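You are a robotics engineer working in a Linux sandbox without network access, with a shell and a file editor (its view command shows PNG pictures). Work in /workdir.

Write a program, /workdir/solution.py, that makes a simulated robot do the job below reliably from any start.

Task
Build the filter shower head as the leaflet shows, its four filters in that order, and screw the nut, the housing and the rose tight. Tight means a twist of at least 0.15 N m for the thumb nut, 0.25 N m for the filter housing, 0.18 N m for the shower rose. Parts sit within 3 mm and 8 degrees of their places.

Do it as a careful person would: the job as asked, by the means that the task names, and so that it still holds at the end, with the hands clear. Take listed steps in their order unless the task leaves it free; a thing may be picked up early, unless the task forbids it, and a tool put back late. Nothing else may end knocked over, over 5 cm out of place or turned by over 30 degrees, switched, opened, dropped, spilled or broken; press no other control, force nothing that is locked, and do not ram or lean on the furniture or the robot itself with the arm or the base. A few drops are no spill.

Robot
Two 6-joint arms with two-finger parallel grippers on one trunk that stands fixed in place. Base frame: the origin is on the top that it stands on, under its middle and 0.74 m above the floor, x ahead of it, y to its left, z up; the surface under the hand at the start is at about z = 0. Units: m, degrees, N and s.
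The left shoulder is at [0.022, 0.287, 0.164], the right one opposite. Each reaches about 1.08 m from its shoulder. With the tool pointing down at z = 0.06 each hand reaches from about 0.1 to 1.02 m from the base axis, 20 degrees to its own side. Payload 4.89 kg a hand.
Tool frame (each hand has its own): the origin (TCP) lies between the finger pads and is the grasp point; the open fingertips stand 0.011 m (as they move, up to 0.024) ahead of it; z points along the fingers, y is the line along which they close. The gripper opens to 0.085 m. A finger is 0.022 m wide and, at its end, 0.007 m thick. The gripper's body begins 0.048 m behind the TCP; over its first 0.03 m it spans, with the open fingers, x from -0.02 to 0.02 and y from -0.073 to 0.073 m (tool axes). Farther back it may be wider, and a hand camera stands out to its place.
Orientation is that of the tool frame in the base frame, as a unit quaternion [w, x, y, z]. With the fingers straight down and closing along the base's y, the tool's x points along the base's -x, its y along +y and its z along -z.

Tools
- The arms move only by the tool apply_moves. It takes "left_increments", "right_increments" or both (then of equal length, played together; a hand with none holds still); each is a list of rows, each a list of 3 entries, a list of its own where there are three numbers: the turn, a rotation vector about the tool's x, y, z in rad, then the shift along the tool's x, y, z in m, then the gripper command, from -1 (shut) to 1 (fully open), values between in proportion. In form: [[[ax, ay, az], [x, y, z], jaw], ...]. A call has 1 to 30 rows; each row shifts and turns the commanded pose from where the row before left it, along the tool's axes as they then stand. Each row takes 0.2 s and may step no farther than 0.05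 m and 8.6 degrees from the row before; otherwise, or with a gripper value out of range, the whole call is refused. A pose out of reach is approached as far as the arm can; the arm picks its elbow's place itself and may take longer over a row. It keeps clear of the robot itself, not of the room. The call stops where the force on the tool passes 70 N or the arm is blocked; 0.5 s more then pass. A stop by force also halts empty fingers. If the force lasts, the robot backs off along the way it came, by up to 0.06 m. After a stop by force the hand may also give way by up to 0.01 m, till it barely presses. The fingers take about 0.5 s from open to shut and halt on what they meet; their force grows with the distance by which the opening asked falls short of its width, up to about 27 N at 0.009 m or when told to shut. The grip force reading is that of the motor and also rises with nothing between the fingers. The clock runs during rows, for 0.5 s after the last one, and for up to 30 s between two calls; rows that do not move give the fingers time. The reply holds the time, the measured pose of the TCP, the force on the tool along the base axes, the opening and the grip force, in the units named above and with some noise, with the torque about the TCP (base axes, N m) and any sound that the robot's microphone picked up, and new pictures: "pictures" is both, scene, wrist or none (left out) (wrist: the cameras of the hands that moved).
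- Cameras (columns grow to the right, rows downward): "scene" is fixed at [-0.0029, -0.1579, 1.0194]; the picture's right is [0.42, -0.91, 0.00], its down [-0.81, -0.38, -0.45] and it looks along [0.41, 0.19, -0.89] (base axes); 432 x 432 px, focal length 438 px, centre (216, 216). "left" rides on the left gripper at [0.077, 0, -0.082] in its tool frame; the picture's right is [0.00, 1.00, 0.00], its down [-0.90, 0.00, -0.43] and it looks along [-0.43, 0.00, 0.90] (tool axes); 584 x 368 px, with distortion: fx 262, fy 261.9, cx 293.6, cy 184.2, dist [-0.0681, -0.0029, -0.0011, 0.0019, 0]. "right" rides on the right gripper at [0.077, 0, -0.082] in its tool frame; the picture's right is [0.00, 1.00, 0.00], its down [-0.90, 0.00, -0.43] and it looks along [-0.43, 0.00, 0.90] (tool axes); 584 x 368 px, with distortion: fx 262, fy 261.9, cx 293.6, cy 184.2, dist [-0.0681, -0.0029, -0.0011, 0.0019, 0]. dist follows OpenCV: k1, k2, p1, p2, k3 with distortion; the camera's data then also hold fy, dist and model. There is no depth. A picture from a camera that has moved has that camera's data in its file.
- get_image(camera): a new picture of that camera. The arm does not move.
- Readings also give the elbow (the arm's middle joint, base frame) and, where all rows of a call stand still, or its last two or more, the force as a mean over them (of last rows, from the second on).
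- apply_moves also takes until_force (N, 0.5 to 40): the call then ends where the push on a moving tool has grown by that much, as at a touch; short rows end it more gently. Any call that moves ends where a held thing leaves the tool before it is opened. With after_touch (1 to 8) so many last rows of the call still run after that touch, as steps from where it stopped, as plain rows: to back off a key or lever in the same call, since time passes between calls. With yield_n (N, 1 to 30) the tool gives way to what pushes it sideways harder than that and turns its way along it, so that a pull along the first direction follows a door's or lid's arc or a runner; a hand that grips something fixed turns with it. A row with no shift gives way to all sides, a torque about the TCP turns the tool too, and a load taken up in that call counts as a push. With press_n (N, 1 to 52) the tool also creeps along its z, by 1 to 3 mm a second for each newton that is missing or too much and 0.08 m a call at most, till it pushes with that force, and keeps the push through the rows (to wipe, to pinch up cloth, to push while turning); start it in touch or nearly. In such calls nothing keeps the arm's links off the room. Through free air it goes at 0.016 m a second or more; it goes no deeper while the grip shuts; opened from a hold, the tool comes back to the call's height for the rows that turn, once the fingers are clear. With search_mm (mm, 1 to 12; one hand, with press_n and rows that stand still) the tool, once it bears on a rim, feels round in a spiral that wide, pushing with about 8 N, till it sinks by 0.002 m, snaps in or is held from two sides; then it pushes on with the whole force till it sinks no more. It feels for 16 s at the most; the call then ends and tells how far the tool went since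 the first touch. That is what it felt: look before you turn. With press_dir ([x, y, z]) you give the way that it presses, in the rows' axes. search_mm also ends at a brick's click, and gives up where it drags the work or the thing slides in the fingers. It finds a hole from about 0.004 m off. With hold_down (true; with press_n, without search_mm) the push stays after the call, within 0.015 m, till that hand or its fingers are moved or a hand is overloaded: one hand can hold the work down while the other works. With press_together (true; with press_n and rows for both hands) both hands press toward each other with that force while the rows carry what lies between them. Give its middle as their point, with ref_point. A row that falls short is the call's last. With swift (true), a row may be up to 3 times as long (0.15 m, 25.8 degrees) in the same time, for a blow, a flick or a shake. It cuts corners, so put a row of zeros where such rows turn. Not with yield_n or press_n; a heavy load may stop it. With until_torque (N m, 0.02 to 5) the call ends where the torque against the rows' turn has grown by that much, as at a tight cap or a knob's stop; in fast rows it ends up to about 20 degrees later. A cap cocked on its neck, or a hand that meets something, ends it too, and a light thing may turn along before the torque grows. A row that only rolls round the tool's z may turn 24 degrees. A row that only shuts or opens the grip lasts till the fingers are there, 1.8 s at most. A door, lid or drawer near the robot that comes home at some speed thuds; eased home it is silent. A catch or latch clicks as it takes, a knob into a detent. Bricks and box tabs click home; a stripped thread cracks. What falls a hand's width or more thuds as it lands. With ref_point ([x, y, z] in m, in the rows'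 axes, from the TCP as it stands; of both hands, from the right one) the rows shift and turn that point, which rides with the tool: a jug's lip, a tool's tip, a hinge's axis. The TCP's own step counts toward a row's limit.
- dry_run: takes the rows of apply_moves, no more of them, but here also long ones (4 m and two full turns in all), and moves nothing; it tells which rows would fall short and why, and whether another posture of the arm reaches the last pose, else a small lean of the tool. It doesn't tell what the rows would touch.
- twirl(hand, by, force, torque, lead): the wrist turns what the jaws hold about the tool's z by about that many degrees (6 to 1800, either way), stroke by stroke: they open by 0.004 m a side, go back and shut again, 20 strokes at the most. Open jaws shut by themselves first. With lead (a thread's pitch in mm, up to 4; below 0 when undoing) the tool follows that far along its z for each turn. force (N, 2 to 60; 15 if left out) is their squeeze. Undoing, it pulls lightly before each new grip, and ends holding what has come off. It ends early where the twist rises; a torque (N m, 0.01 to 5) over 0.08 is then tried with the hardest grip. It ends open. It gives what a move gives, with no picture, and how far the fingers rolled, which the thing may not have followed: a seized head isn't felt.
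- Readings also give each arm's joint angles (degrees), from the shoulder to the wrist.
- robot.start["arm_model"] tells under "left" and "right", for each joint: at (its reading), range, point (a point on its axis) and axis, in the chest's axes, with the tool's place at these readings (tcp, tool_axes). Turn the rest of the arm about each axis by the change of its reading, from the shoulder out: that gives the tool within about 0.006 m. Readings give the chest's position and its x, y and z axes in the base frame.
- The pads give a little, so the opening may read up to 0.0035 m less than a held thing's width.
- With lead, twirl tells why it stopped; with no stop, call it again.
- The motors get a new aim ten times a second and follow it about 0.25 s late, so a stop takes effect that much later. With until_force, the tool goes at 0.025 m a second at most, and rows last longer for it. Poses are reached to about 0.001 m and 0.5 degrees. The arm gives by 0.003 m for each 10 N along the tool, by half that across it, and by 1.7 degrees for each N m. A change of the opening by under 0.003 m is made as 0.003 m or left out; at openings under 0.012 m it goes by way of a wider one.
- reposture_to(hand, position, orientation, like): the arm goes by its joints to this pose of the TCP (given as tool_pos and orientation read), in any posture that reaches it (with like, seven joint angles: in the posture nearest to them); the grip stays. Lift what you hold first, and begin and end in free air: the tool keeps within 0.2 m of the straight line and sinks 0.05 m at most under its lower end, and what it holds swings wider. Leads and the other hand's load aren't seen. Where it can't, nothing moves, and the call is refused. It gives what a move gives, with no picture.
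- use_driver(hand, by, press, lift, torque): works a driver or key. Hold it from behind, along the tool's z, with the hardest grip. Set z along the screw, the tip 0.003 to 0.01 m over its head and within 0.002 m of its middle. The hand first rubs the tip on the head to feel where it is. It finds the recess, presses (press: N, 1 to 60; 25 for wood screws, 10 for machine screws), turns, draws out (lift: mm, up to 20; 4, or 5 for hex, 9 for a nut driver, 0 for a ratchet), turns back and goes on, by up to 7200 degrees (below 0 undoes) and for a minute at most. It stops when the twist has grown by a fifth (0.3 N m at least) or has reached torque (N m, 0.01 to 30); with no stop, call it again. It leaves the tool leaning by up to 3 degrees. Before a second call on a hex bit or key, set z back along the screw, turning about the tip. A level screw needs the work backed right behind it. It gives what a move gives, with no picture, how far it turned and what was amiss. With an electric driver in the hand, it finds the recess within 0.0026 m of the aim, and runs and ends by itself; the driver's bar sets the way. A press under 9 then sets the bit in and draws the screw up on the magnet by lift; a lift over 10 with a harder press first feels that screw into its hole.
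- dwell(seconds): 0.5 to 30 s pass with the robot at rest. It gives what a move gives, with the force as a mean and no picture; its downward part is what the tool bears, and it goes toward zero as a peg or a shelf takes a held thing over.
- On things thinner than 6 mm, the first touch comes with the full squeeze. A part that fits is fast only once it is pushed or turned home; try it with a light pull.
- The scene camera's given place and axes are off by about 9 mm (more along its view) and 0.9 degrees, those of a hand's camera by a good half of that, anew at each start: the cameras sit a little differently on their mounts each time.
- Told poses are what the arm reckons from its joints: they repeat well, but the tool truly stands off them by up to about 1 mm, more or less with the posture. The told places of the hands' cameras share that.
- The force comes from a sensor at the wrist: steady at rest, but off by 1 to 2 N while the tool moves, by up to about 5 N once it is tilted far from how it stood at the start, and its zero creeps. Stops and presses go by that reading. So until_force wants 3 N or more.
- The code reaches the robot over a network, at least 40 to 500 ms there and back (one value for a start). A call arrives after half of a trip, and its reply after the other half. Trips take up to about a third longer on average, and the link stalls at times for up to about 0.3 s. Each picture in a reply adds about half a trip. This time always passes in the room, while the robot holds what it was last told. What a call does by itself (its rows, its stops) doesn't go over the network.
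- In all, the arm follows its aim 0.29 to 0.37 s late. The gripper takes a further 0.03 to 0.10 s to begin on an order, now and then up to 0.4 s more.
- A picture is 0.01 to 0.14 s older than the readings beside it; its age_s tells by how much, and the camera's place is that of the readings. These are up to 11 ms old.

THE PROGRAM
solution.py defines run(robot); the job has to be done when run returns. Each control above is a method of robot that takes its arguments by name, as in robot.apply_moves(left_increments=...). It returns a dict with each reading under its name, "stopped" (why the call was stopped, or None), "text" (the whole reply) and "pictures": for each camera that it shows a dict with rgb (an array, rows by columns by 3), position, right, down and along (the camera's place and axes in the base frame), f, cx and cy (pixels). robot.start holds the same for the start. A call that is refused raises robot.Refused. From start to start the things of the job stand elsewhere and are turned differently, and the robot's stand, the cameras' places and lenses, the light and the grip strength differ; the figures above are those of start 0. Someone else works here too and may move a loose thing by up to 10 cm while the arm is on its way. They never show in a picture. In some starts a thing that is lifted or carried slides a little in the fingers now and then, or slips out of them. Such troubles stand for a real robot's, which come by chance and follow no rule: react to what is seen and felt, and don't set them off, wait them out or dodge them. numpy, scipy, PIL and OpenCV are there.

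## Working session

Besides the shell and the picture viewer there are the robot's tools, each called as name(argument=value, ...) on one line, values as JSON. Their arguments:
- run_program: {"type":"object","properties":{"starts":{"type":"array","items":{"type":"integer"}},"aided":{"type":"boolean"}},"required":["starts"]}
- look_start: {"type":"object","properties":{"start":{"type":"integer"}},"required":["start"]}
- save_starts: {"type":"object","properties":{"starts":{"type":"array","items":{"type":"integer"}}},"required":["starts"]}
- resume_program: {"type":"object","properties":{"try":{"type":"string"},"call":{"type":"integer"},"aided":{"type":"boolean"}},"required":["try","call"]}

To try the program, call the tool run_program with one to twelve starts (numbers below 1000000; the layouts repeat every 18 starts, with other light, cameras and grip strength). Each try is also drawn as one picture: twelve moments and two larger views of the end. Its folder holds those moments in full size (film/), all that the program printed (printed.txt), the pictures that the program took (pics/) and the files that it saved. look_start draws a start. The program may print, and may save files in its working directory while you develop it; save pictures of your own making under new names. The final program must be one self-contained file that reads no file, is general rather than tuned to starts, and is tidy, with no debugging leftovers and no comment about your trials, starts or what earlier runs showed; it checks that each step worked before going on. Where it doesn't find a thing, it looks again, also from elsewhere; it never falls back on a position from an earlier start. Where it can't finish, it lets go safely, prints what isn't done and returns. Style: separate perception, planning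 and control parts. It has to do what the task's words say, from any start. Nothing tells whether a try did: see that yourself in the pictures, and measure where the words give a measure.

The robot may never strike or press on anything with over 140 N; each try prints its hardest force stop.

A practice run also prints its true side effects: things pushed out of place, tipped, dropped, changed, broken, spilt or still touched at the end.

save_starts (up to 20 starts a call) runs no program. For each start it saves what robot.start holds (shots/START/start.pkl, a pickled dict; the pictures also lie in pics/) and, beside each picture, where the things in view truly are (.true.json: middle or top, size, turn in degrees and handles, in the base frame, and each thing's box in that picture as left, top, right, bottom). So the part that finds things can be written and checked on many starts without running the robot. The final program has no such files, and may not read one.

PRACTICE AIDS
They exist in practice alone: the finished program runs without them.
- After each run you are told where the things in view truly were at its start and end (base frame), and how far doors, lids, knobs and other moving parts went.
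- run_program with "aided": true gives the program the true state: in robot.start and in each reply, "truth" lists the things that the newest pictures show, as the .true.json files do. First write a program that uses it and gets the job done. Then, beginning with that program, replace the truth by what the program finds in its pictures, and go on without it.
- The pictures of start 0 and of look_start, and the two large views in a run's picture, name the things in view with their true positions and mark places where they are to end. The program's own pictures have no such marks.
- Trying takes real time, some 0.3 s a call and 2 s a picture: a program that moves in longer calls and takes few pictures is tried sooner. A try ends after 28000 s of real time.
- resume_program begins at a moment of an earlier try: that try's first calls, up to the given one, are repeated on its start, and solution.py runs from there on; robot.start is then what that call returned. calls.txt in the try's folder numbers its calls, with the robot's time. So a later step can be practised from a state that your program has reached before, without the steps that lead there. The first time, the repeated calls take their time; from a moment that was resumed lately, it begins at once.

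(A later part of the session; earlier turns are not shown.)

View /workdir/v/a.png

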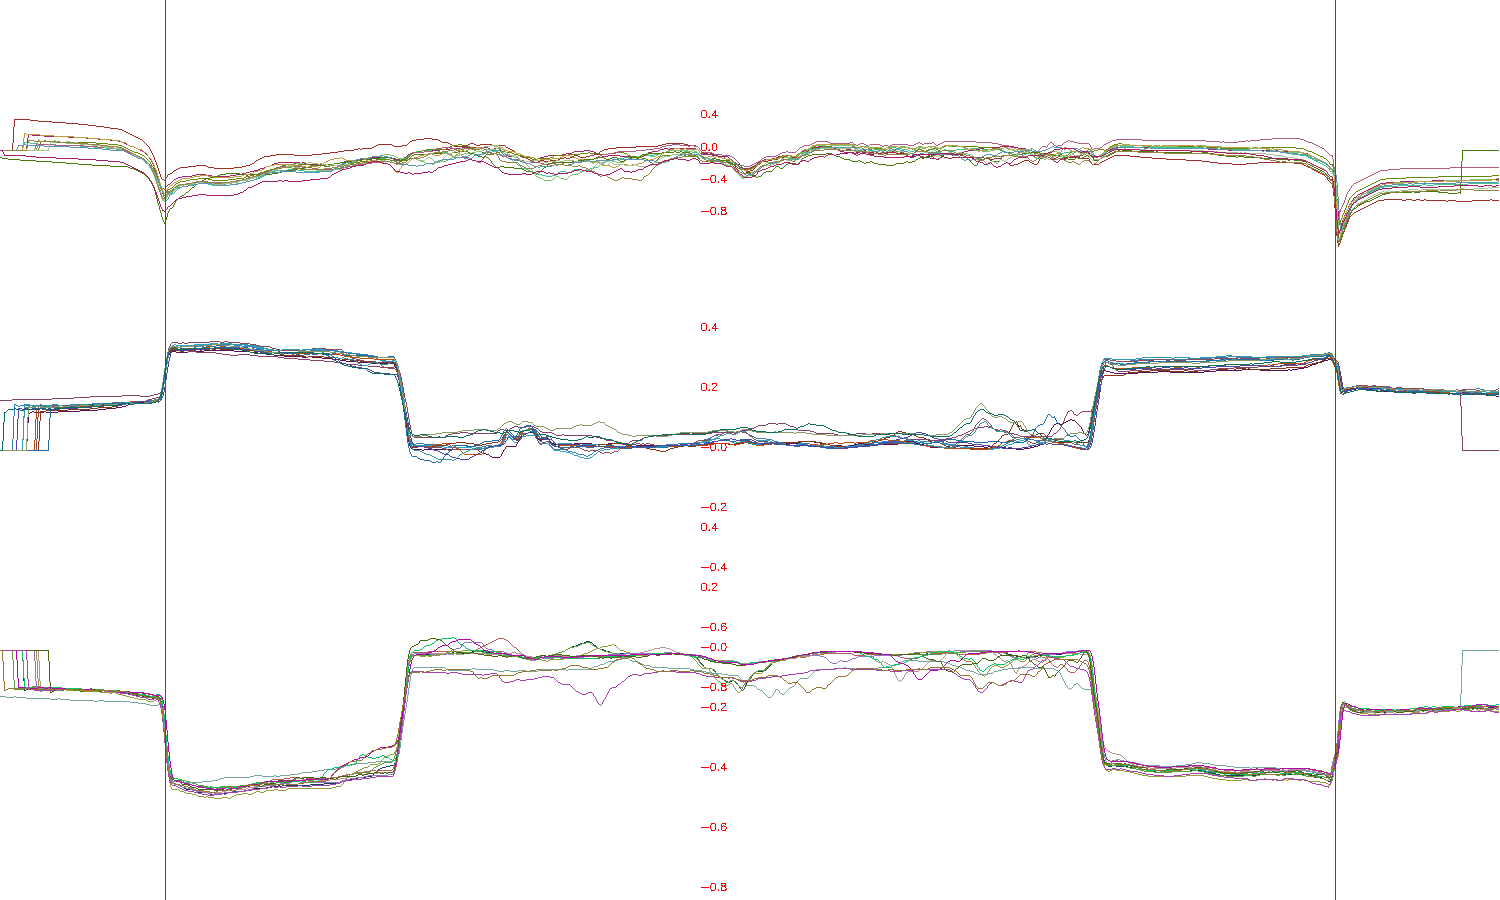

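```bash
cd /workdir && wc -l src/*.py && cat src/s0_head.py src/s1_shapes.py
```

```text
  126 src/s0_head.py
  216 src/s1_shapes.py
   90 src/s2_match.py
  334 src/s2_scene.py
  147 src/s2_view.py
  298 src/s3_plan.py
  135 src/s4_control.py
  398 src/s5_job.py
 1744 total
"""Builds the filter shower head with the right arm and its hand camera.

The file has five parts: shapes and geometry, perception, planning, control, and the job.
Lengths are in metres and angles in degrees. A hand pose is a position with a yaw about the
vertical and a lean about the closing line; a positive lean lifts the camera.
"""
from copy import copy
from dataclasses import dataclass, field, replace
from functools import cached_property, lru_cache
from itertools import product

import cv2
import numpy as np
from scipy.optimize import least_squares


class Setback(Exception):
    """A step did not work; it may be tried again."""


class Dropped(Setback):
    """The held part has left the fingers."""


class Lost(Setback):
    """A search of the whole table did not find a thing."""


# ======================================================================================
# Shapes and geometry
# ======================================================================================

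MM = 0.001
UP = np.array([0.0, 0.0, 1.0])
LEVEL = np.eye(3)[:2]
DOWN = np.diag([-1.0, 1.0, -1.0])


def unit(v):
    v = np.asarray(v, float)
    return v / np.maximum(np.linalg.norm(v, axis=-1, keepdims=True), 1e-12)


def rotation(vector):
    """Matrix of a rotation vector in radians."""
    return cv2.Rodrigues(np.asarray(vector, float))[0]


def rotation_vector(matrix):
    sine = 0.5 * np.array([matrix[2, 1] - matrix[1, 2], matrix[0, 2] - matrix[2, 0],
                           matrix[1, 0] - matrix[0, 1]])
    return unit(sine) * np.arctan2(np.linalg.norm(sine), (np.trace(matrix) - 1) / 2)


def quaternion_matrix(q):
    q = np.asarray(q, float)
    return rotation(unit(q[1:]) * 2 * np.arctan2(np.linalg.norm(q[1:]), q[0]))


def across(axis):
    """Two unit vectors square to the axis and to each other."""
    first = unit(np.cross(axis, np.eye(3)[np.argmin(np.abs(axis))]))
    return np.array([first, np.cross(axis, first)])


def direction(heading, tilt=90.0):
    """Unit vector that tilts from the vertical toward the heading."""
    h, t = np.radians(heading), np.radians(tilt)
    return np.array([np.sin(t) * np.cos(h), np.sin(t) * np.sin(h), np.cos(t)])


def heading_of(v):
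    return float(np.degrees(np.arctan2(v[1], v[0])))


def tilt_of(v):
    return float(np.degrees(np.arctan2(np.hypot(v[0], v[1]), v[2])))


def wrap(angle):
    return (angle + 180.0) % 360.0 - 180.0


def flat_distance(a, b):
    return float(np.hypot(a[0] - b[0], a[1] - b[1]))


def fingertip(opening):
    """How far the fingertips stand ahead of the TCP at this opening."""
    return float(np.interp(opening / MM, [0, 14, 28, 40, 57, 70, 85],
                           [23.6, 24.1, 23.7, 22.4, 19.4, 15.9, 10.8])) * MM


@dataclass(frozen=True, eq=False)
class Pose:
    """A pose of the hand."""
    position: np.ndarray
    yaw: float = 0.0
    lean: float = 0.0

    @property
    def axes(self):
        return (rotation([0, 0, np.radians(self.yaw)]) @ rotation([0, np.radians(self.lean), 0])
                @ DOWN)

    def shifted(self, by):
        return replace(self, position=self.position + by)

    def raised(self, by):
        return self.shifted(UP * by)

    def at_height(self, z):
        return self.raised(z - self.position[2])

    def backed(self, by):
        return self.shifted(-self.axes[:, 2] * by)

    def toward(self, other, share):
        return Pose(self.position + (other.position - self.position) * share,
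                    self.yaw + (other.yaw - self.yaw) * share,
                    self.lean + (other.lean - self.lean) * share)

    def gap(self, other):
        """Distance and angle to another pose."""
        return (float(np.linalg.norm(other.position - self.position)),
                float(np.hypot(other.yaw - self.yaw, other.lean - self.lean)))


class Shape:
    """A solid of revolution.

    An outline lists its corners as (radius, height, surface) in millimetres: outward along
    the bottom, up, and inward along the top. The surface runs to the next corner.
    """

    CELL = 0.5 * MM

    def __init__(self, *outlines):
        self.outlines = outlines
        self.sides = [(np.array(a[:2]) * MM, np.array(b[:2]) * MM, a[2])
                      for outline in outlines for a, b in zip(outline, outline[1:] + outline[:1])]
        self.corners = np.array([side[0] for side in self.sides])
        self.surfaces = sorted({side[2] for side in self.sides} - {None})
        self.radius, self.top = self.corners.max(axis=0)
        self.bottom = self.corners[:, 1].min()
        self.size = float(np.linalg.norm(self.corners, axis=1).max())

    def joined(self, other, height):
        """This shape with another one on the same axis."""
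        return Shape(*self.outlines, *([(r, h + height / MM, surface) for r, h, surface in outline]
                                       for outline in other.outlines))

    def depth(self, axis):
        """How far the lowest point lies under the origin."""
        rise = np.asarray(axis)[..., 2:]
        return (np.sqrt(np.maximum(1 - rise ** 2, 0)) * self.corners[:, 0]
                - rise * self.corners[:, 1]).max(axis=-1)

    @cached_property
    def _distances(self):
        """Signed distances to the surface, on a grid of heights and radii."""
        half = int(np.ceil((self.size + 10 * MM) / self.CELL))
        solid = np.zeros((2 * half + 1, half + 1), np.uint8)
        for outline in self.outlines:
            corners = np.array([corner[:2] for corner in outline]) * MM / self.CELL + [0, half]
            cv2.fillPoly(solid, [np.round(corners).astype(np.int32)], 1)
        outside, inside = (cv2.distanceTransform(m, cv2.DIST_L2, 5) for m in (1 - solid, solid))
        return (outside - np.maximum(inside - 1, 0)) * self.CELL

    def distance(self, radii, heights):
        half = self._distances.shape[1] - 1
        column, row = radii / self.CELL, heights / self.CELL + half
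        near_column, near_row = np.clip(column, 0, half), np.clip(row, 0, 2 * half)
        return (self._distances[np.round(near_row).astype(int), np.round(near_column).astype(int)]
                + np.hypot(column - near_column, row - near_row) * self.CELL)

    @lru_cache(maxsize=None)
    def sight(self, tilt, distance):
        """What an eye sees of the shape from this far away and this far off its axis.

        Returns points on the edges, the edges' directions there, and for each surface some
        points on it with the directions that they mirror. All are in axes whose z is the
        shape's axis and whose x faces the eye.
        """
        eye = direction(0, tilt) * distance

        def around(profile, angles):
            return np.stack([profile[..., 0] * np.cos(angles), profile[..., 0] * np.sin(angles),
                             profile[..., 1] * np.ones_like(angles)], axis=-1)

        def seen(points):
            steps = np.arange(1.5 * MM, 2 * self.size, 1.5 * MM)[:, None, None]
            ray = points + unit(eye - points) * steps
            return self.distance(np.hypot(ray[..., 0], ray[..., 1]), ray[..., 2]).min(0) >= 0

        spacing = self.radius / 7
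        edges, tangents, patches = [], [], {}
        for start, end, surface in self.sides:
            length = np.linalg.norm(end - start)
            normal = np.array([end[1] - start[1], start[0] - end[0]]) / length
            if start[0] > 0:
                angles = np.linspace(0, 2 * np.pi, int(2 * np.pi * start[0] / spacing) + 4, False)
                edges.append(around(start, angles))
                tangents.append(around(np.array([1.0, 0.0]), angles + np.pi / 2))
            if normal[0] > 0.3 and length > spacing:
                line = np.linspace(start, end, int(length / spacing) + 2)[1:-1]
                grazing = line[0, 0] - normal[1] / normal[0] * (eye[2] - line[0, 1])
                for sign in (1, -1) if abs(grazing) < eye[0] else ():
                    angles = np.full(len(line), sign * np.arccos(grazing / eye[0]))
                    edges.append(around(line, angles))
                    tangents.append(around((end - start) / length, angles))
            if surface:
                count = int(np.pi * (start[0] + end[0]) * length / spacing ** 2 / 2) + 1
                angles = np.arange(count) * np.pi * (3 - np.sqrt(5))
                points = around(np.linspace(0.8 * start + 0.2 * end, 0.2 * start + 0.8 * end,
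                                            count), angles)
                normals, to_eye = around(normal, angles), unit(eye - points)
                facing = (normals * to_eye).sum(axis=1)
                spots = np.stack([points, 2 * facing[:, None] * normals - to_eye], axis=1)
                patches.setdefault(surface, []).extend(spots[(facing > 0.4) & seen(points)])
        edges, tangents = np.concatenate(edges), np.concatenate(tangents)
        visible = seen(edges)
        return (edges[visible].astype(np.float32), tangents[visible].astype(np.float32),
                {name: np.array(spots, np.float32) for name, spots in patches.items() if spots})


def tube(bore, diameter, height, faces, wall):
    inner, outer, half = bore / 2, diameter / 2, height / 2
    return Shape([(inner, -half, faces), (outer, -half, wall), (outer, half, faces),
                  (inner, half, None)])


def cartridge(filling):
    """A filter: a filling between white rims."""
    return Shape([(5.4, -8, None), (7.6, -8, filling), (18.2, -8, None), (20.2, -8, filling),
                  (20.2, 8, None), (18.2, 8, filling), (7.6, 8, None), (5.4, 8, None)])


@dataclass(frozen=True, eq=False)
class Kind:
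    """A thing on the table.

    Its seat is the height of its middle over the board once it is built in. Its rests are the
    tilts at which it lies by itself.
    """
    name: str
    shape: Shape
    seat: float = 0.0
    two_sided: bool = True
    rests: tuple = (0, 90)
    least_match: float = 0.2
    may_lean: bool = True


BASE = Kind("filter base", Shape([
    (0, 0, None), (58, 0, None), (58, 14, "slate"), (12, 14, None), (12, 40, None), (29, 40, None),
    (29, 56, None), (0, 56, None)]), two_sided=False, rests=(0,), may_lean=False)
POST = Shape([(0, 56, None), (22, 56, None), (22, 68, "white"), (5, 68, None), (4.5, 152, "white"),
              (0, 152, None)])
RING = Kind("sealing ring", tube(45.2, 56.6, 4, "black", "black"), 58 * MM, rests=(0,))
STRAINER = Kind("strainer", tube(11.4, 39.7, 8, "mesh", "steel"), 72 * MM)
FLEECE = Kind("fleece filter", tube(11, 40, 16, "white", "white"), 84 * MM)
ZINC = Kind("zinc filter", cartridge("yellow"), 100 * MM)
CARBON = Kind("carbon filter", cartridge("black"), 116 * MM)
CERAMIC = Kind("ceramic filter", cartridge("orange"), 132 * MM)
NUT = Kind("thumb nut", tube(10, 27.5, 11, "blue", "blue"), 145.5 * MM)
HOUSING = Kind("filter housing", Shape([
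    (24.5, -57.5, None), (27.3, -57.5, "chrome"), (27.3, -43, None), (26.5, 40, "steel"),
    (26.5, 43.5, "steel"), (9.6, 43.5, "steel"), (9.4, 57.5, "steel"), (0, 57.5, None), (0, 40, None),
    (24.5, 40, None)]), 117.5 * MM, two_sided=False, rests=(0, 90, 180))
WASHER = Kind("washer", tube(20, 32, 4, "red", "red"), 163 * MM, rests=(0,))
ROSE = Kind("shower rose", Shape([
    (0, -9, "yellow"), (10, -9, None), (10, -21, "chrome"), (15, -21, "chrome"), (15, -7, "chrome"),
    (29, 7, "chrome"), (28.6, 18.3, None), (26, 20, "dotted"), (0, 21, None)]),
    186 * MM, two_sided=False, rests=(0, 63, 90, 180))
PEG = Kind("ring's peg", Shape([(0, -6, None), (25.5, -6, None), (25.5, 3, None), (22.2, 3, None),
                                (22.2, 6, "white"), (0, 6, None)]), rests=(0,), may_lean=False)
STUD = Kind("spare stud", Shape([(0, -6, None), (10, -6, None), (10, 6, "white"), (0, 6, None)]),
            rests=(0,), may_lean=False)
PEGS = {RING: PEG, WASHER: replace(STUD, name="washer's peg")}
PEG_REST = 21 * MM
LEAFLET_ORDER = (RING, STRAINER, FLEECE, ZINC, CARBON, CERAMIC, NUT, HOUSING, WASHER, ROSE)


@lru_cache(maxsize=None)
def assembly(parts):
    """The shape of the base with its post and these parts on it."""
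    if not parts:
        return BASE.shape.joined(POST, 0.0)
    return assembly(parts[:-1]).joined(parts[-1].shape, parts[-1].seat)


@dataclass(frozen=True, eq=False)
class Body:
    """A shape in its place, with how well the pictures bear that out."""
    shape: Shape
    position: np.ndarray
    axis: np.ndarray = field(default_factory=UP.copy)
    match: float = 0.0

    @property
    def lowest(self):
        return float(self.position[2] - self.shape.depth(self.axis))

    def distance(self, points):
        offsets = points - self.position
        heights = offsets @ self.axis
        radii = np.sqrt(np.maximum((offsets ** 2).sum(axis=-1) - heights ** 2, 0))
        return self.shape.distance(radii, heights)

    def circles(self, profile):
        """Points on the circles through these (radius, height) pairs."""
        angles = np.linspace(0, 2 * np.pi, 20, False)
        spokes = np.c_[np.cos(angles), np.sin(angles)] @ across(self.axis)
        return np.concatenate([self.position + h * self.axis + r * spokes for r, h in profile])

    def hull(self):
        return self.circles(self.shape.corners)

    def filling(self):
        """Points on it and within it."""
        return self.circles([*self.shape.corners, *self.shape.corners * [0.5, 1]])

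    def slices(self):
        """Convex sets of points that make up the body."""
        return [self.circles((start, end)) for start, end, _ in self.shape.sides if end[1] > start[1]]


CAMERA_PLACE = np.array([77, 0, -82]) * MM


def hand_boxes(opening):
    """The hand as boxes (lower corner, upper corner) in its own axes, from the fingertips back."""
    gap, tip = opening / 2 / MM, fingertip(opening) / MM
    fingers = [box for half, inner, outer, back, front in (
        (11, gap, gap + 7.5, tip - 8, tip), (11, gap, gap + 15, tip - 45, tip - 8),
        (19, gap * 0.5, gap + 33, -60, tip - 45))
        for box in (((-half, inner, back), (half, outer, front)),
                    ((-half, -outer, back), (half, -inner, front)))]
    body = [((-20, -45, -78), (20, 45, -48)), ((-40, -45, -170), (40, 45, -78)),
            ((40, -25, -115), (100, 25, -72)), ((-45, -45, -260), (45, 45, -170))]
    return np.array(fingers + body) * MM
```

```bash
cd /workdir && cat src/s3_plan.py
```

```text
# ======================================================================================
# Planning
# ======================================================================================

@dataclass(frozen=True, eq=False)
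class Grip:
    """A way to take a part. The fingers close along a line that crosses the part's axis."""
    width: float                  # opening at which the fingers meet the part
    hold: float                   # opening asked for while holding; None keeps a light pinch
    approaches: tuple             # openings on the way in, the preferred one first
    depths: tuple                 # least and most that the fingertips go past the line
    height: float = 0.0           # of the line, along the part's axis
    leans: tuple = (-16, 16)      # leans of the hand with which the part may be put on the base
    flat: bool = False            # the part is so thin that the fingertips feel for the ground
    gentle: bool = False          # the part springs away from a sudden hard pinch

    def __post_init__(self):
        for name in ("width", "hold", "approaches", "depths", "height"):
            if getattr(self, name) is not None:
                object.__setattr__(self, name, np.multiply(getattr(self, name), MM))

    @property
    def firm(self):
        """Whether the fingers press on the part, so that their opening tells that it is there."""
        return self.hold is not None and self.hold < self.width


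FILTER_GRIP = Grip(40, 34, (52, 46), (-2, 8))
NUT_GRIP = Grip(27.5, 22, (42, 35), (-1, 3))
HOUSING_TOP_GRIP = Grip(54, 40, (72,), (10, 15), height=35)
ROSE_GRIP = Grip(57, 40, (75, 66), (6, 19), height=12.5)
GRIPS = {
    RING: (Grip(30, 31, (16,), (0.5, 1.5), leans=(-8, 8), flat=True),
           Grip(56.2, None, (65, 62), (0.25, 10), leans=(0, 0), gentle=True)),
    STRAINER: (FILTER_GRIP,), FLEECE: (FILTER_GRIP,), ZINC: (FILTER_GRIP,), CARBON: (FILTER_GRIP,),
    CERAMIC: (FILTER_GRIP,), NUT: (NUT_GRIP,), ROSE: (ROSE_GRIP,),
    HOUSING: (Grip(54, 40, (80, 68), (8, 14), leans=(62, 96)), HOUSING_TOP_GRIP),
    WASHER: (Grip(32, 28, (44, 39), (5, 9), leans=(-21, 21), gentle=True),
             Grip(32, None, (42, 38), (0.3, 1.3), flat=True, gentle=True)),
}


@dataclass(frozen=True)
class Thread:
    """How a part is screwed on: so far down its thread, and then to at least this torque."""
    pitch: float
    length: float
    torque: float
    grip: Grip


THREADS = {NUT: Thread(1.5 * MM, 10 * MM, 0.15, NUT_GRIP),
           HOUSING: Thread(2 * MM, 6 * MM, 0.25, HOUSING_TOP_GRIP),
           ROSE: Thread(1.5 * MM, 5 * MM, 0.18, ROSE_GRIP)}


@dataclass(frozen=True, eq=False)
class Hold:
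    """A part as it sits in the fingers: its middle and its axis in the tool's axes."""
    kind: Kind
    grip: Grip
    offset: np.ndarray
    axis: np.ndarray

    @classmethod
    def of(cls, kind, grip, body, position, axes):
        axis = body.axis @ axes
        return cls(kind, grip, (body.position - position) @ axes,
                   -axis if kind.two_sided and axis[2] > 0 else axis)

    @property
    def lean(self):
        """The lean of the hand at which the part stands upright."""
        return float(np.degrees(np.arctan2(self.axis[0], -self.axis[2])))

    @property
    def fit_to_put_on(self):
        low, high = self.grip.leans
        return low < self.lean < high and abs(self.axis[1]) < 0.08

    def body_at(self, position, axes):
        return Body(self.kind.shape, position + axes @ self.offset, axes @ self.axis)

    def pose_for(self, middle, yaw, lean):
        """The hand's pose that brings the part's middle to a point."""
        pose = Pose(middle, yaw, lean)
        return pose.shifted(-pose.axes @ self.offset)


@dataclass(frozen=True, eq=False)
class Grasp:
    """A planned grip: where the hand goes, and how far it is open on the way."""
    grip: Grip
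    pose: Pose
    opening: float
    depth: float


class Chain:
    """The arm's joints, to tell which poses it reaches without changing its posture."""

    def __init__(self, start, side):
        model, chest = start["arm_model"][side], np.array(start["chest position"])
        turning = [high > low for low, high in model["range"]]
        self.home, self.limits, self.points, self.axes = (
            np.array(model[name], float)[turning] for name in ("at", "range", "point", "axis"))
        self.points += chest
        self.tool = np.array(model["tcp"]) + chest, np.array(model["tool_axes"]).T

    def _solve(self, pose, joints):
        goal_axes = pose.axes
        for _ in range(20):
            turn, shift, points, axes = np.eye(3), np.zeros(3), [], []
            for point, axis, angle in zip(self.points, self.axes, np.radians(joints - self.home)):
                points.append(turn @ point + shift)
                axes.append(turn @ axis)
                turn = turn @ rotation(axis * angle)
                shift = points[-1] - turn @ point
            position = turn @ self.tool[0] + shift
            miss = np.r_[pose.position - position,
                         0.2 * rotation_vector(goal_axes @ (turn @ self.tool[1]).T)]
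            if np.linalg.norm(miss) < 0.5 * MM:
                return joints
            slopes = np.c_[np.cross(axes, position - points), 0.2 * np.array(axes)]
            step = np.degrees(np.linalg.solve(slopes @ slopes.T + 1e-5 * np.eye(6), slopes @ miss))
            joints = joints + step / max(1.0, np.abs(step).max() / 15)
        return None

    def reaches(self, *poses):
        """Whether the arm gets from its home to these poses, clear of its limits."""
        joints = self.home
        for pose in line_through([Pose(self.tool[0]), replace(poses[0], lean=0.0), *poses], 0.1, 25):
            joints = self._solve(pose, joints)
            if joints is None or abs(np.sin(np.radians(joints[4]))) < 0.15:
                return False
            within = np.all((joints > self.limits[:, 0] + 2) & (joints < self.limits[:, 1] - 2))
            if not within and pose.gap(poses[0])[0] + pose.gap(poses[0])[1] < 1e-6:
                return False
        return within


def line_through(poses, step, turn):
    """Poses along straight legs, at most this far and this many degrees apart."""
    line = [poses[0]]
    for start, goal in zip(poses, poses[1:]):
        distance, angle = start.gap(goal)
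        count = int(np.ceil(max(distance / step, angle / turn)))
        line += [start.toward(goal, (i + 1) / count) for i in range(count)]
    return line


@lru_cache(maxsize=None)
def hand_cloud(millimetres):
    """Points on the hand at this opening, as rows of x, y, z and a margin; fingertips first."""
    rows, spacings = [], np.array([4, 4, 5, 5, 8, 8, 7, 12, 10, 16]) * MM
    for (low, high), spacing in zip(hand_boxes(millimetres * MM), spacings):
        lines = [np.linspace(a, b, int(np.ceil((b - a) / spacing)) + 1) for a, b in zip(low, high)]
        points = np.array(np.meshgrid(*lines)).reshape(3, -1).T
        points = points[((points == low) | (points == high)).any(axis=1)]
        rows.append(np.c_[points, np.full(len(points), max(spacing - 5 * MM, 0))])
    return np.concatenate(rows)


def hand_points(*openings):
    return np.concatenate([hand_cloud(round(opening / MM)) for opening in openings])


class Planner:
    """Chooses the hand's poses and ways, from what the scene knows."""

    STANDOFF = 65 * MM
    YAWS = np.arange(-146.25, 215, 22.5)
    LEANS = (0, 10, -10, 20, -25, 30, 45, 58)
    TABLE_LEANS = (-25, 55)

    def __init__(self, scene, chain):
        self.scene, self.chain = scene, chain

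    def gaps(self, poses, cloud, kind=None):
        """For each pose, the least distance of a cloud from the ground and from other things."""
        points = np.array([pose.position + cloud[:, :3] @ pose.axes.T for pose in poses])
        bench = self.scene.bench
        things = bench.leaflet_distance(points)
        for body in self.scene.others(kind):
            near = np.abs(points - body.position).max(axis=-1) < body.shape.size + 25 * MM
            things[near] = np.minimum(things[near], body.distance(points[near]))
        return ((bench.ground_distance(points) - cloud[:, 3]).min(axis=1),
                (things - cloud[:, 3]).min(axis=1))

    def route(self, start, goal, opening, hold=None):
        """The corners of the lowest free way: up, across and down."""
        cloud = hand_points(opening)
        if hold:
            hull = hold.body_at(np.zeros(3), np.eye(3)).filling()
            cloud = np.r_[cloud, np.c_[hull, np.full(len(hull), 4 * MM)]]
        for z in np.arange(max(start.position[2], goal.position[2]), 0.46, 0.015):
            ends = start.at_height(z), goal.at_height(z)
            across_at = [replace(end, lean=float(np.clip(end.lean, -30, 30))) for end in ends]
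            legs = [ends[0], *across_at, ends[1]]
            if np.min(self.gaps(line_through(legs, 0.015, 10), cloud)) > 12 * MM:
                break
        return [*legs, goal]

    def viewpoint(self, point, yaw, ray, distance):
        """A free pose from which the camera sees a point, so many degrees off the tool's axis."""
        sight = CAMERA_PLACE + direction(180, ray) * distance
        pose = Pose(point, yaw)
        pose = pose.shifted(-pose.axes @ sight)
        while np.min(self.gaps([pose], hand_points(0.085))) < 15 * MM:
            pose = pose.raised(0.015)
        return pose

    def seated_grasp(self, kind, grip, yaw, lean, opening):
        """The deepest grasp at this yaw and lean that has room for the fingertips, or None."""
        body = self.scene.bodies[kind]
        line = Pose(body.position + body.axis * grip.height, yaw, lean)
        depths = np.arange(grip.depths[1], grip.depths[0] - 1e-6, -0.25 * MM)
        poses = [line.backed(fingertip(grip.width) - depth) for depth in depths]
        cloud = hand_points(opening, grip.width)
        gaps = np.min(self.gaps(poses, cloud[cloud[:, 2] > 0], kind), axis=0)
        free = gaps >= (0.5 if grip.flat else 1.4) * MM
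        first = int(np.argmax(free))
        return Grasp(grip, poses[first], opening, depths[first]) if free.any() else None

    def _ways_to_grasp(self, kind):
        """Grips, yaws and leans for a part, each with a cost, the cheapest first."""
        body = self.scene.bodies[kind]
        turns = [(yaw, 0.0) for yaw in self.YAWS]
        if abs(body.axis[2]) < np.cos(np.radians(4)):
            turns = [(wrap(heading_of(body.axis) + side + askew - 30) + 30, abs(askew) / 4)
                     for side in (0, 180) for askew in (0, -6, 6)]
        ways = []
        for rank, grip in enumerate(GRIPS[kind]):
            for (yaw, cost), lean in product(turns, self.LEANS):
                hold = Hold.of(kind, grip, body, body.position, Pose(body.position, yaw, lean).axes)
                ideal = np.clip(0 if grip.leans[0] <= 0 else 90, *grip.leans)
                cost += (abs(hold.lean - ideal) / 20 + abs(lean) / 40 + abs(yaw) / 200 + rank
                         + (0 if grip.leans[0] < hold.lean < grip.leans[1] else 3))
                ways.append((cost, grip, yaw, lean))
        return sorted(ways, key=lambda way: way[0])

    def grasp(self, kind, failed):
        """The best grasp of a part. Those that have failed before count as worse."""
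        best, lowest = None, np.inf
        for base_cost, grip, yaw, lean in self._ways_to_grasp(kind):
            if base_cost >= lowest:
                break
            base_cost += 2 * sum(old.grip is grip and abs(old.pose.yaw - yaw) < 35
                                 and abs(old.pose.lean - lean) < 12 for old in failed)
            for rank, opening in enumerate(grip.approaches):
                grasp = self.seated_grasp(kind, grip, yaw, lean, opening)
                if not grasp:
                    continue
                pose, before = grasp.pose, grasp.pose.backed(self.STANDOFF)
                poses = line_through([pose.raised(0.16), pose, before, before.raised(0.1)], 0.02, 90)
                ground, things = self.gaps(poses, hand_points(opening), kind)
                cost = (base_cost + rank + max(0.0, 8 - things.min() / MM) / 2
                        + (grip.depths[1] - grasp.depth) / MM / 5)
                if (min(ground.min(), things.min()) > 0 and cost < lowest
                        and self.chain.reaches(before, pose)):
                    best, lowest = grasp, cost
        if not best:
            raise Setback("the hand has no room to take it")
        return best

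    def resting_place(self, hold, start):
        """A pose that stands the held part on a free spot of the board, handy to take again."""
        shape, bench = hold.kind.shape, self.scene.bench
        lean = 0.0 if hold.kind is HOUSING and abs(hold.lean) > 45 else hold.lean
        lean = float(np.clip(lean, *self.TABLE_LEANS))
        axis = Pose(start.position, 0.0, lean).axes @ hold.axis
        yaw = start.yaw
        if tilt_of(axis) > 20 and not hold.kind.two_sided:
            yaw = wrap(-120 - heading_of(axis) - 30) + 30
        spots = table_grid(10 * MM, BOARD_TOP + shape.depth(axis) + MM).reshape(-1, 3)
        room = np.min([-bench.off_board(spots) + 10 * MM, bench.leaflet_distance(spots) - 30 * MM,
                       np.linalg.norm((spots - self.scene.bodies[BASE].position)[:, :2], axis=1) - 0.07]
                      + [body.distance(spots * [1, 1, 0] + UP * 20 * MM)
                         for body in self.scene.others(hold.kind)], axis=0)
        scores = (np.minimum(room - shape.size, 22 * MM)
                  - 0.08 * np.linalg.norm((spots - start.position)[:, :2], axis=1))
        cloud = hand_points(hold.grip.approaches[0])
        for spot in spots[np.argsort(-scores)[:150]]:
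            pose = hold.pose_for(spot, yaw, lean)
            pose = pose.raised(max(0.0, MM - self.gaps([pose], cloud)[0][0]))
            poses = line_through([pose.raised(0.16), pose, pose.backed(self.STANDOFF)], 0.02, 90)
            if (self.gaps(poses, cloud)[1].min() > 4 * MM
                    and self.chain.reaches(pose, replace(pose, yaw=0.0, lean=0.0))):
                return pose
        raise Setback("there is no free spot to put it down")

    def release_pose(self, hold, seated):
        """The lowest pose over this one at which the hand is clear of the base."""
        poses = [seated.raised(lift) for lift in np.arange(1.5, 60, 0.5) * MM]
        free = self.gaps(poses, hand_points(hold.grip.width) * [1, 1, 1, 0])[1] > 1.5 * MM
        return poses[len(poses) - int(np.argmin(free[::-1])) - 1] if not free.all() else poses[0]
```

```bash
cd /workdir && cat src/s4_control.py
```

```text
# ======================================================================================
# Control
# ======================================================================================

class Arm:
    """One arm. Keeps track of the pose that it was last told, as rows build on that."""

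    ROW_TIME = 0.2

    def __init__(self, robot, side):
        self.robot, self.side = robot, side
        self.reply = robot.start
        self.jaw = self.opening
        self.aim = Pose(self.position)
        self._adopt_measured()

    def _read(self, name):
        return np.array(self.reply[f"{self.side}_{name}"], float)

    position = property(lambda self: self._read("tool_pos"))
    axes = property(lambda self: quaternion_matrix(self._read("orientation")))
    force = property(lambda self: self._read("force"))
    moment = property(lambda self: self._read("moment"))
    opening = property(lambda self: float(self._read("opening")))
    squeeze = property(lambda self: float(self._read("gripper_force")))
    joints = property(lambda self: self._read("joint angles"))

    def _adopt_measured(self, near_yaw=None):
        """Takes the measured pose as the commanded one."""
        axes = self._aim_axes = self.axes
        near_yaw = self.aim.yaw if near_yaw is None else near_yaw
        yaw = near_yaw + wrap(heading_of(axes[:, 1]) - 90.0 - near_yaw)
        lean = np.degrees(np.arctan2(-axes[:, 2] @ direction(yaw), -axes[2, 2]))
        self.aim = Pose(self.position, yaw, float(lean))

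    def _row(self, turn=(0, 0, 0), shift=(0, 0, 0)):
        command = float(np.clip(self.jaw / 0.085 * 2 - 1, -1, 1))
        return [[float(v) for v in turn], [float(v) for v in shift], command]

    def _follow(self, poses, **options):
        """Plays one row for each pose. Returns why the arm stopped short, or None."""
        for first in range(0, len(poses), 30):
            rows, wrist, yaw = [], self.joints[-1], self.aim.yaw
            for pose in poses[first:first + 30]:
                axes = pose.axes
                rows.append(self._row(rotation_vector(self._aim_axes.T @ axes),
                                      self._aim_axes.T @ (pose.position - self.aim.position)))
                self.aim, self._aim_axes = pose, axes
            try:
                self.reply = self.robot.apply_moves(**{f"{self.side}_increments": rows}, **options)
            except self.robot.Refused as refusal:
                self._adopt_measured(yaw)
                raise Setback(f"a move was refused: {refusal}") from refusal
            stopped = self.reply["stopped"]
            if stopped:
                self._adopt_measured(yaw - (self.joints[-1] - wrist))
                if "left the tool" in stopped:
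                    raise Dropped("it left the fingers")
                return stopped
        return None

    def _line(self, start, goal, speed):
        """Poses along a straight line, easing in and out."""
        distance, angle = start.gap(goal)
        count = int(np.ceil(max(distance / (speed * self.ROW_TIME), angle / 7.5, 1)))
        weights = np.ones(count) if count == 1 else np.r_[0.5, np.ones(count - 1), 0.5]
        return [start.toward(goal, share) for share in np.cumsum(weights) / weights.sum()]

    def move(self, *goals, speed=0.15):
        """Moves through free air along straight lines."""
        for _ in range(2):
            poses, start = [], self.aim
            for goal in goals:
                if max(start.gap(goal)) > 1e-6 or goal is goals[-1] and not poses:
                    poses += self._line(start, goal, speed)
                start = goal
            stopped = self._follow(poses)
            if stopped:
                raise Setback(f"the arm was stopped: {stopped}")
            askew = np.degrees(np.linalg.norm(rotation_vector(self.axes.T @ start.axes)))
            if np.linalg.norm(self.position - start.position) < 2 * MM and askew < 1:
                return
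            self._adopt_measured()
            goals = goals[-1:]
        raise Setback("the arm did not reach its aim")

    def settle(self, goal, tolerance=0.3 * MM):
        """Comes to a pose exactly. The arm ignores very small steps, so it goes by a hop."""
        self.move(goal, speed=0.05)
        for _ in range(3):
            miss = (goal.position - self.position) * [1, 1, 0]
            if np.linalg.norm(miss) < tolerance:
                break
            exact = self.aim.shifted(miss)
            self._follow([exact.raised(2 * MM), exact])

    def feel(self, by, force=3.0, step=1.5 * MM):
        """Shifts the hand slowly. Returns whether it touched something on the way."""
        by = np.asarray(by, float)
        count = int(np.ceil(np.linalg.norm(by) / step))
        start = self.aim
        return bool(self._follow([start.shifted(by * (i + 1) / count) for i in range(count)],
                                 until_force=force))

    def roll(self, angle, lead=0.0, step=23.0, **options):
        """Turns the upright hand clockwise, following a thread. Returns whether it stopped."""
        count = int(np.ceil(abs(angle) / step))
        start = self.aim
        goal = replace(start.raised(-lead * angle / 360), yaw=start.yaw - angle)
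        return bool(self._follow([start.toward(goal, (i + 1) / count) for i in range(count)],
                                 **options))

    def feel_for_hole(self):
        """Feels round with the held part for the hole under it, and pushes it in."""
        self._follow([self.aim] * 2, press_n=5, search_mm=3)
        self._adopt_measured()

    def grip(self, opening):
        self.jaw = opening
        self._follow([self.aim])

    def rest(self, rows=3):
        """Stands still, so that the readings are steady means."""
        self._follow([self.aim] * rows)

    def twist(self):
        """The torque about the vertical with which the work resists a clockwise turn."""
        self.rest()
        return float(self.moment[2])

    def picture(self):
        self._follow([self.aim] * 2, pictures="wrist")
        return self.reply["pictures"][self.side]
```

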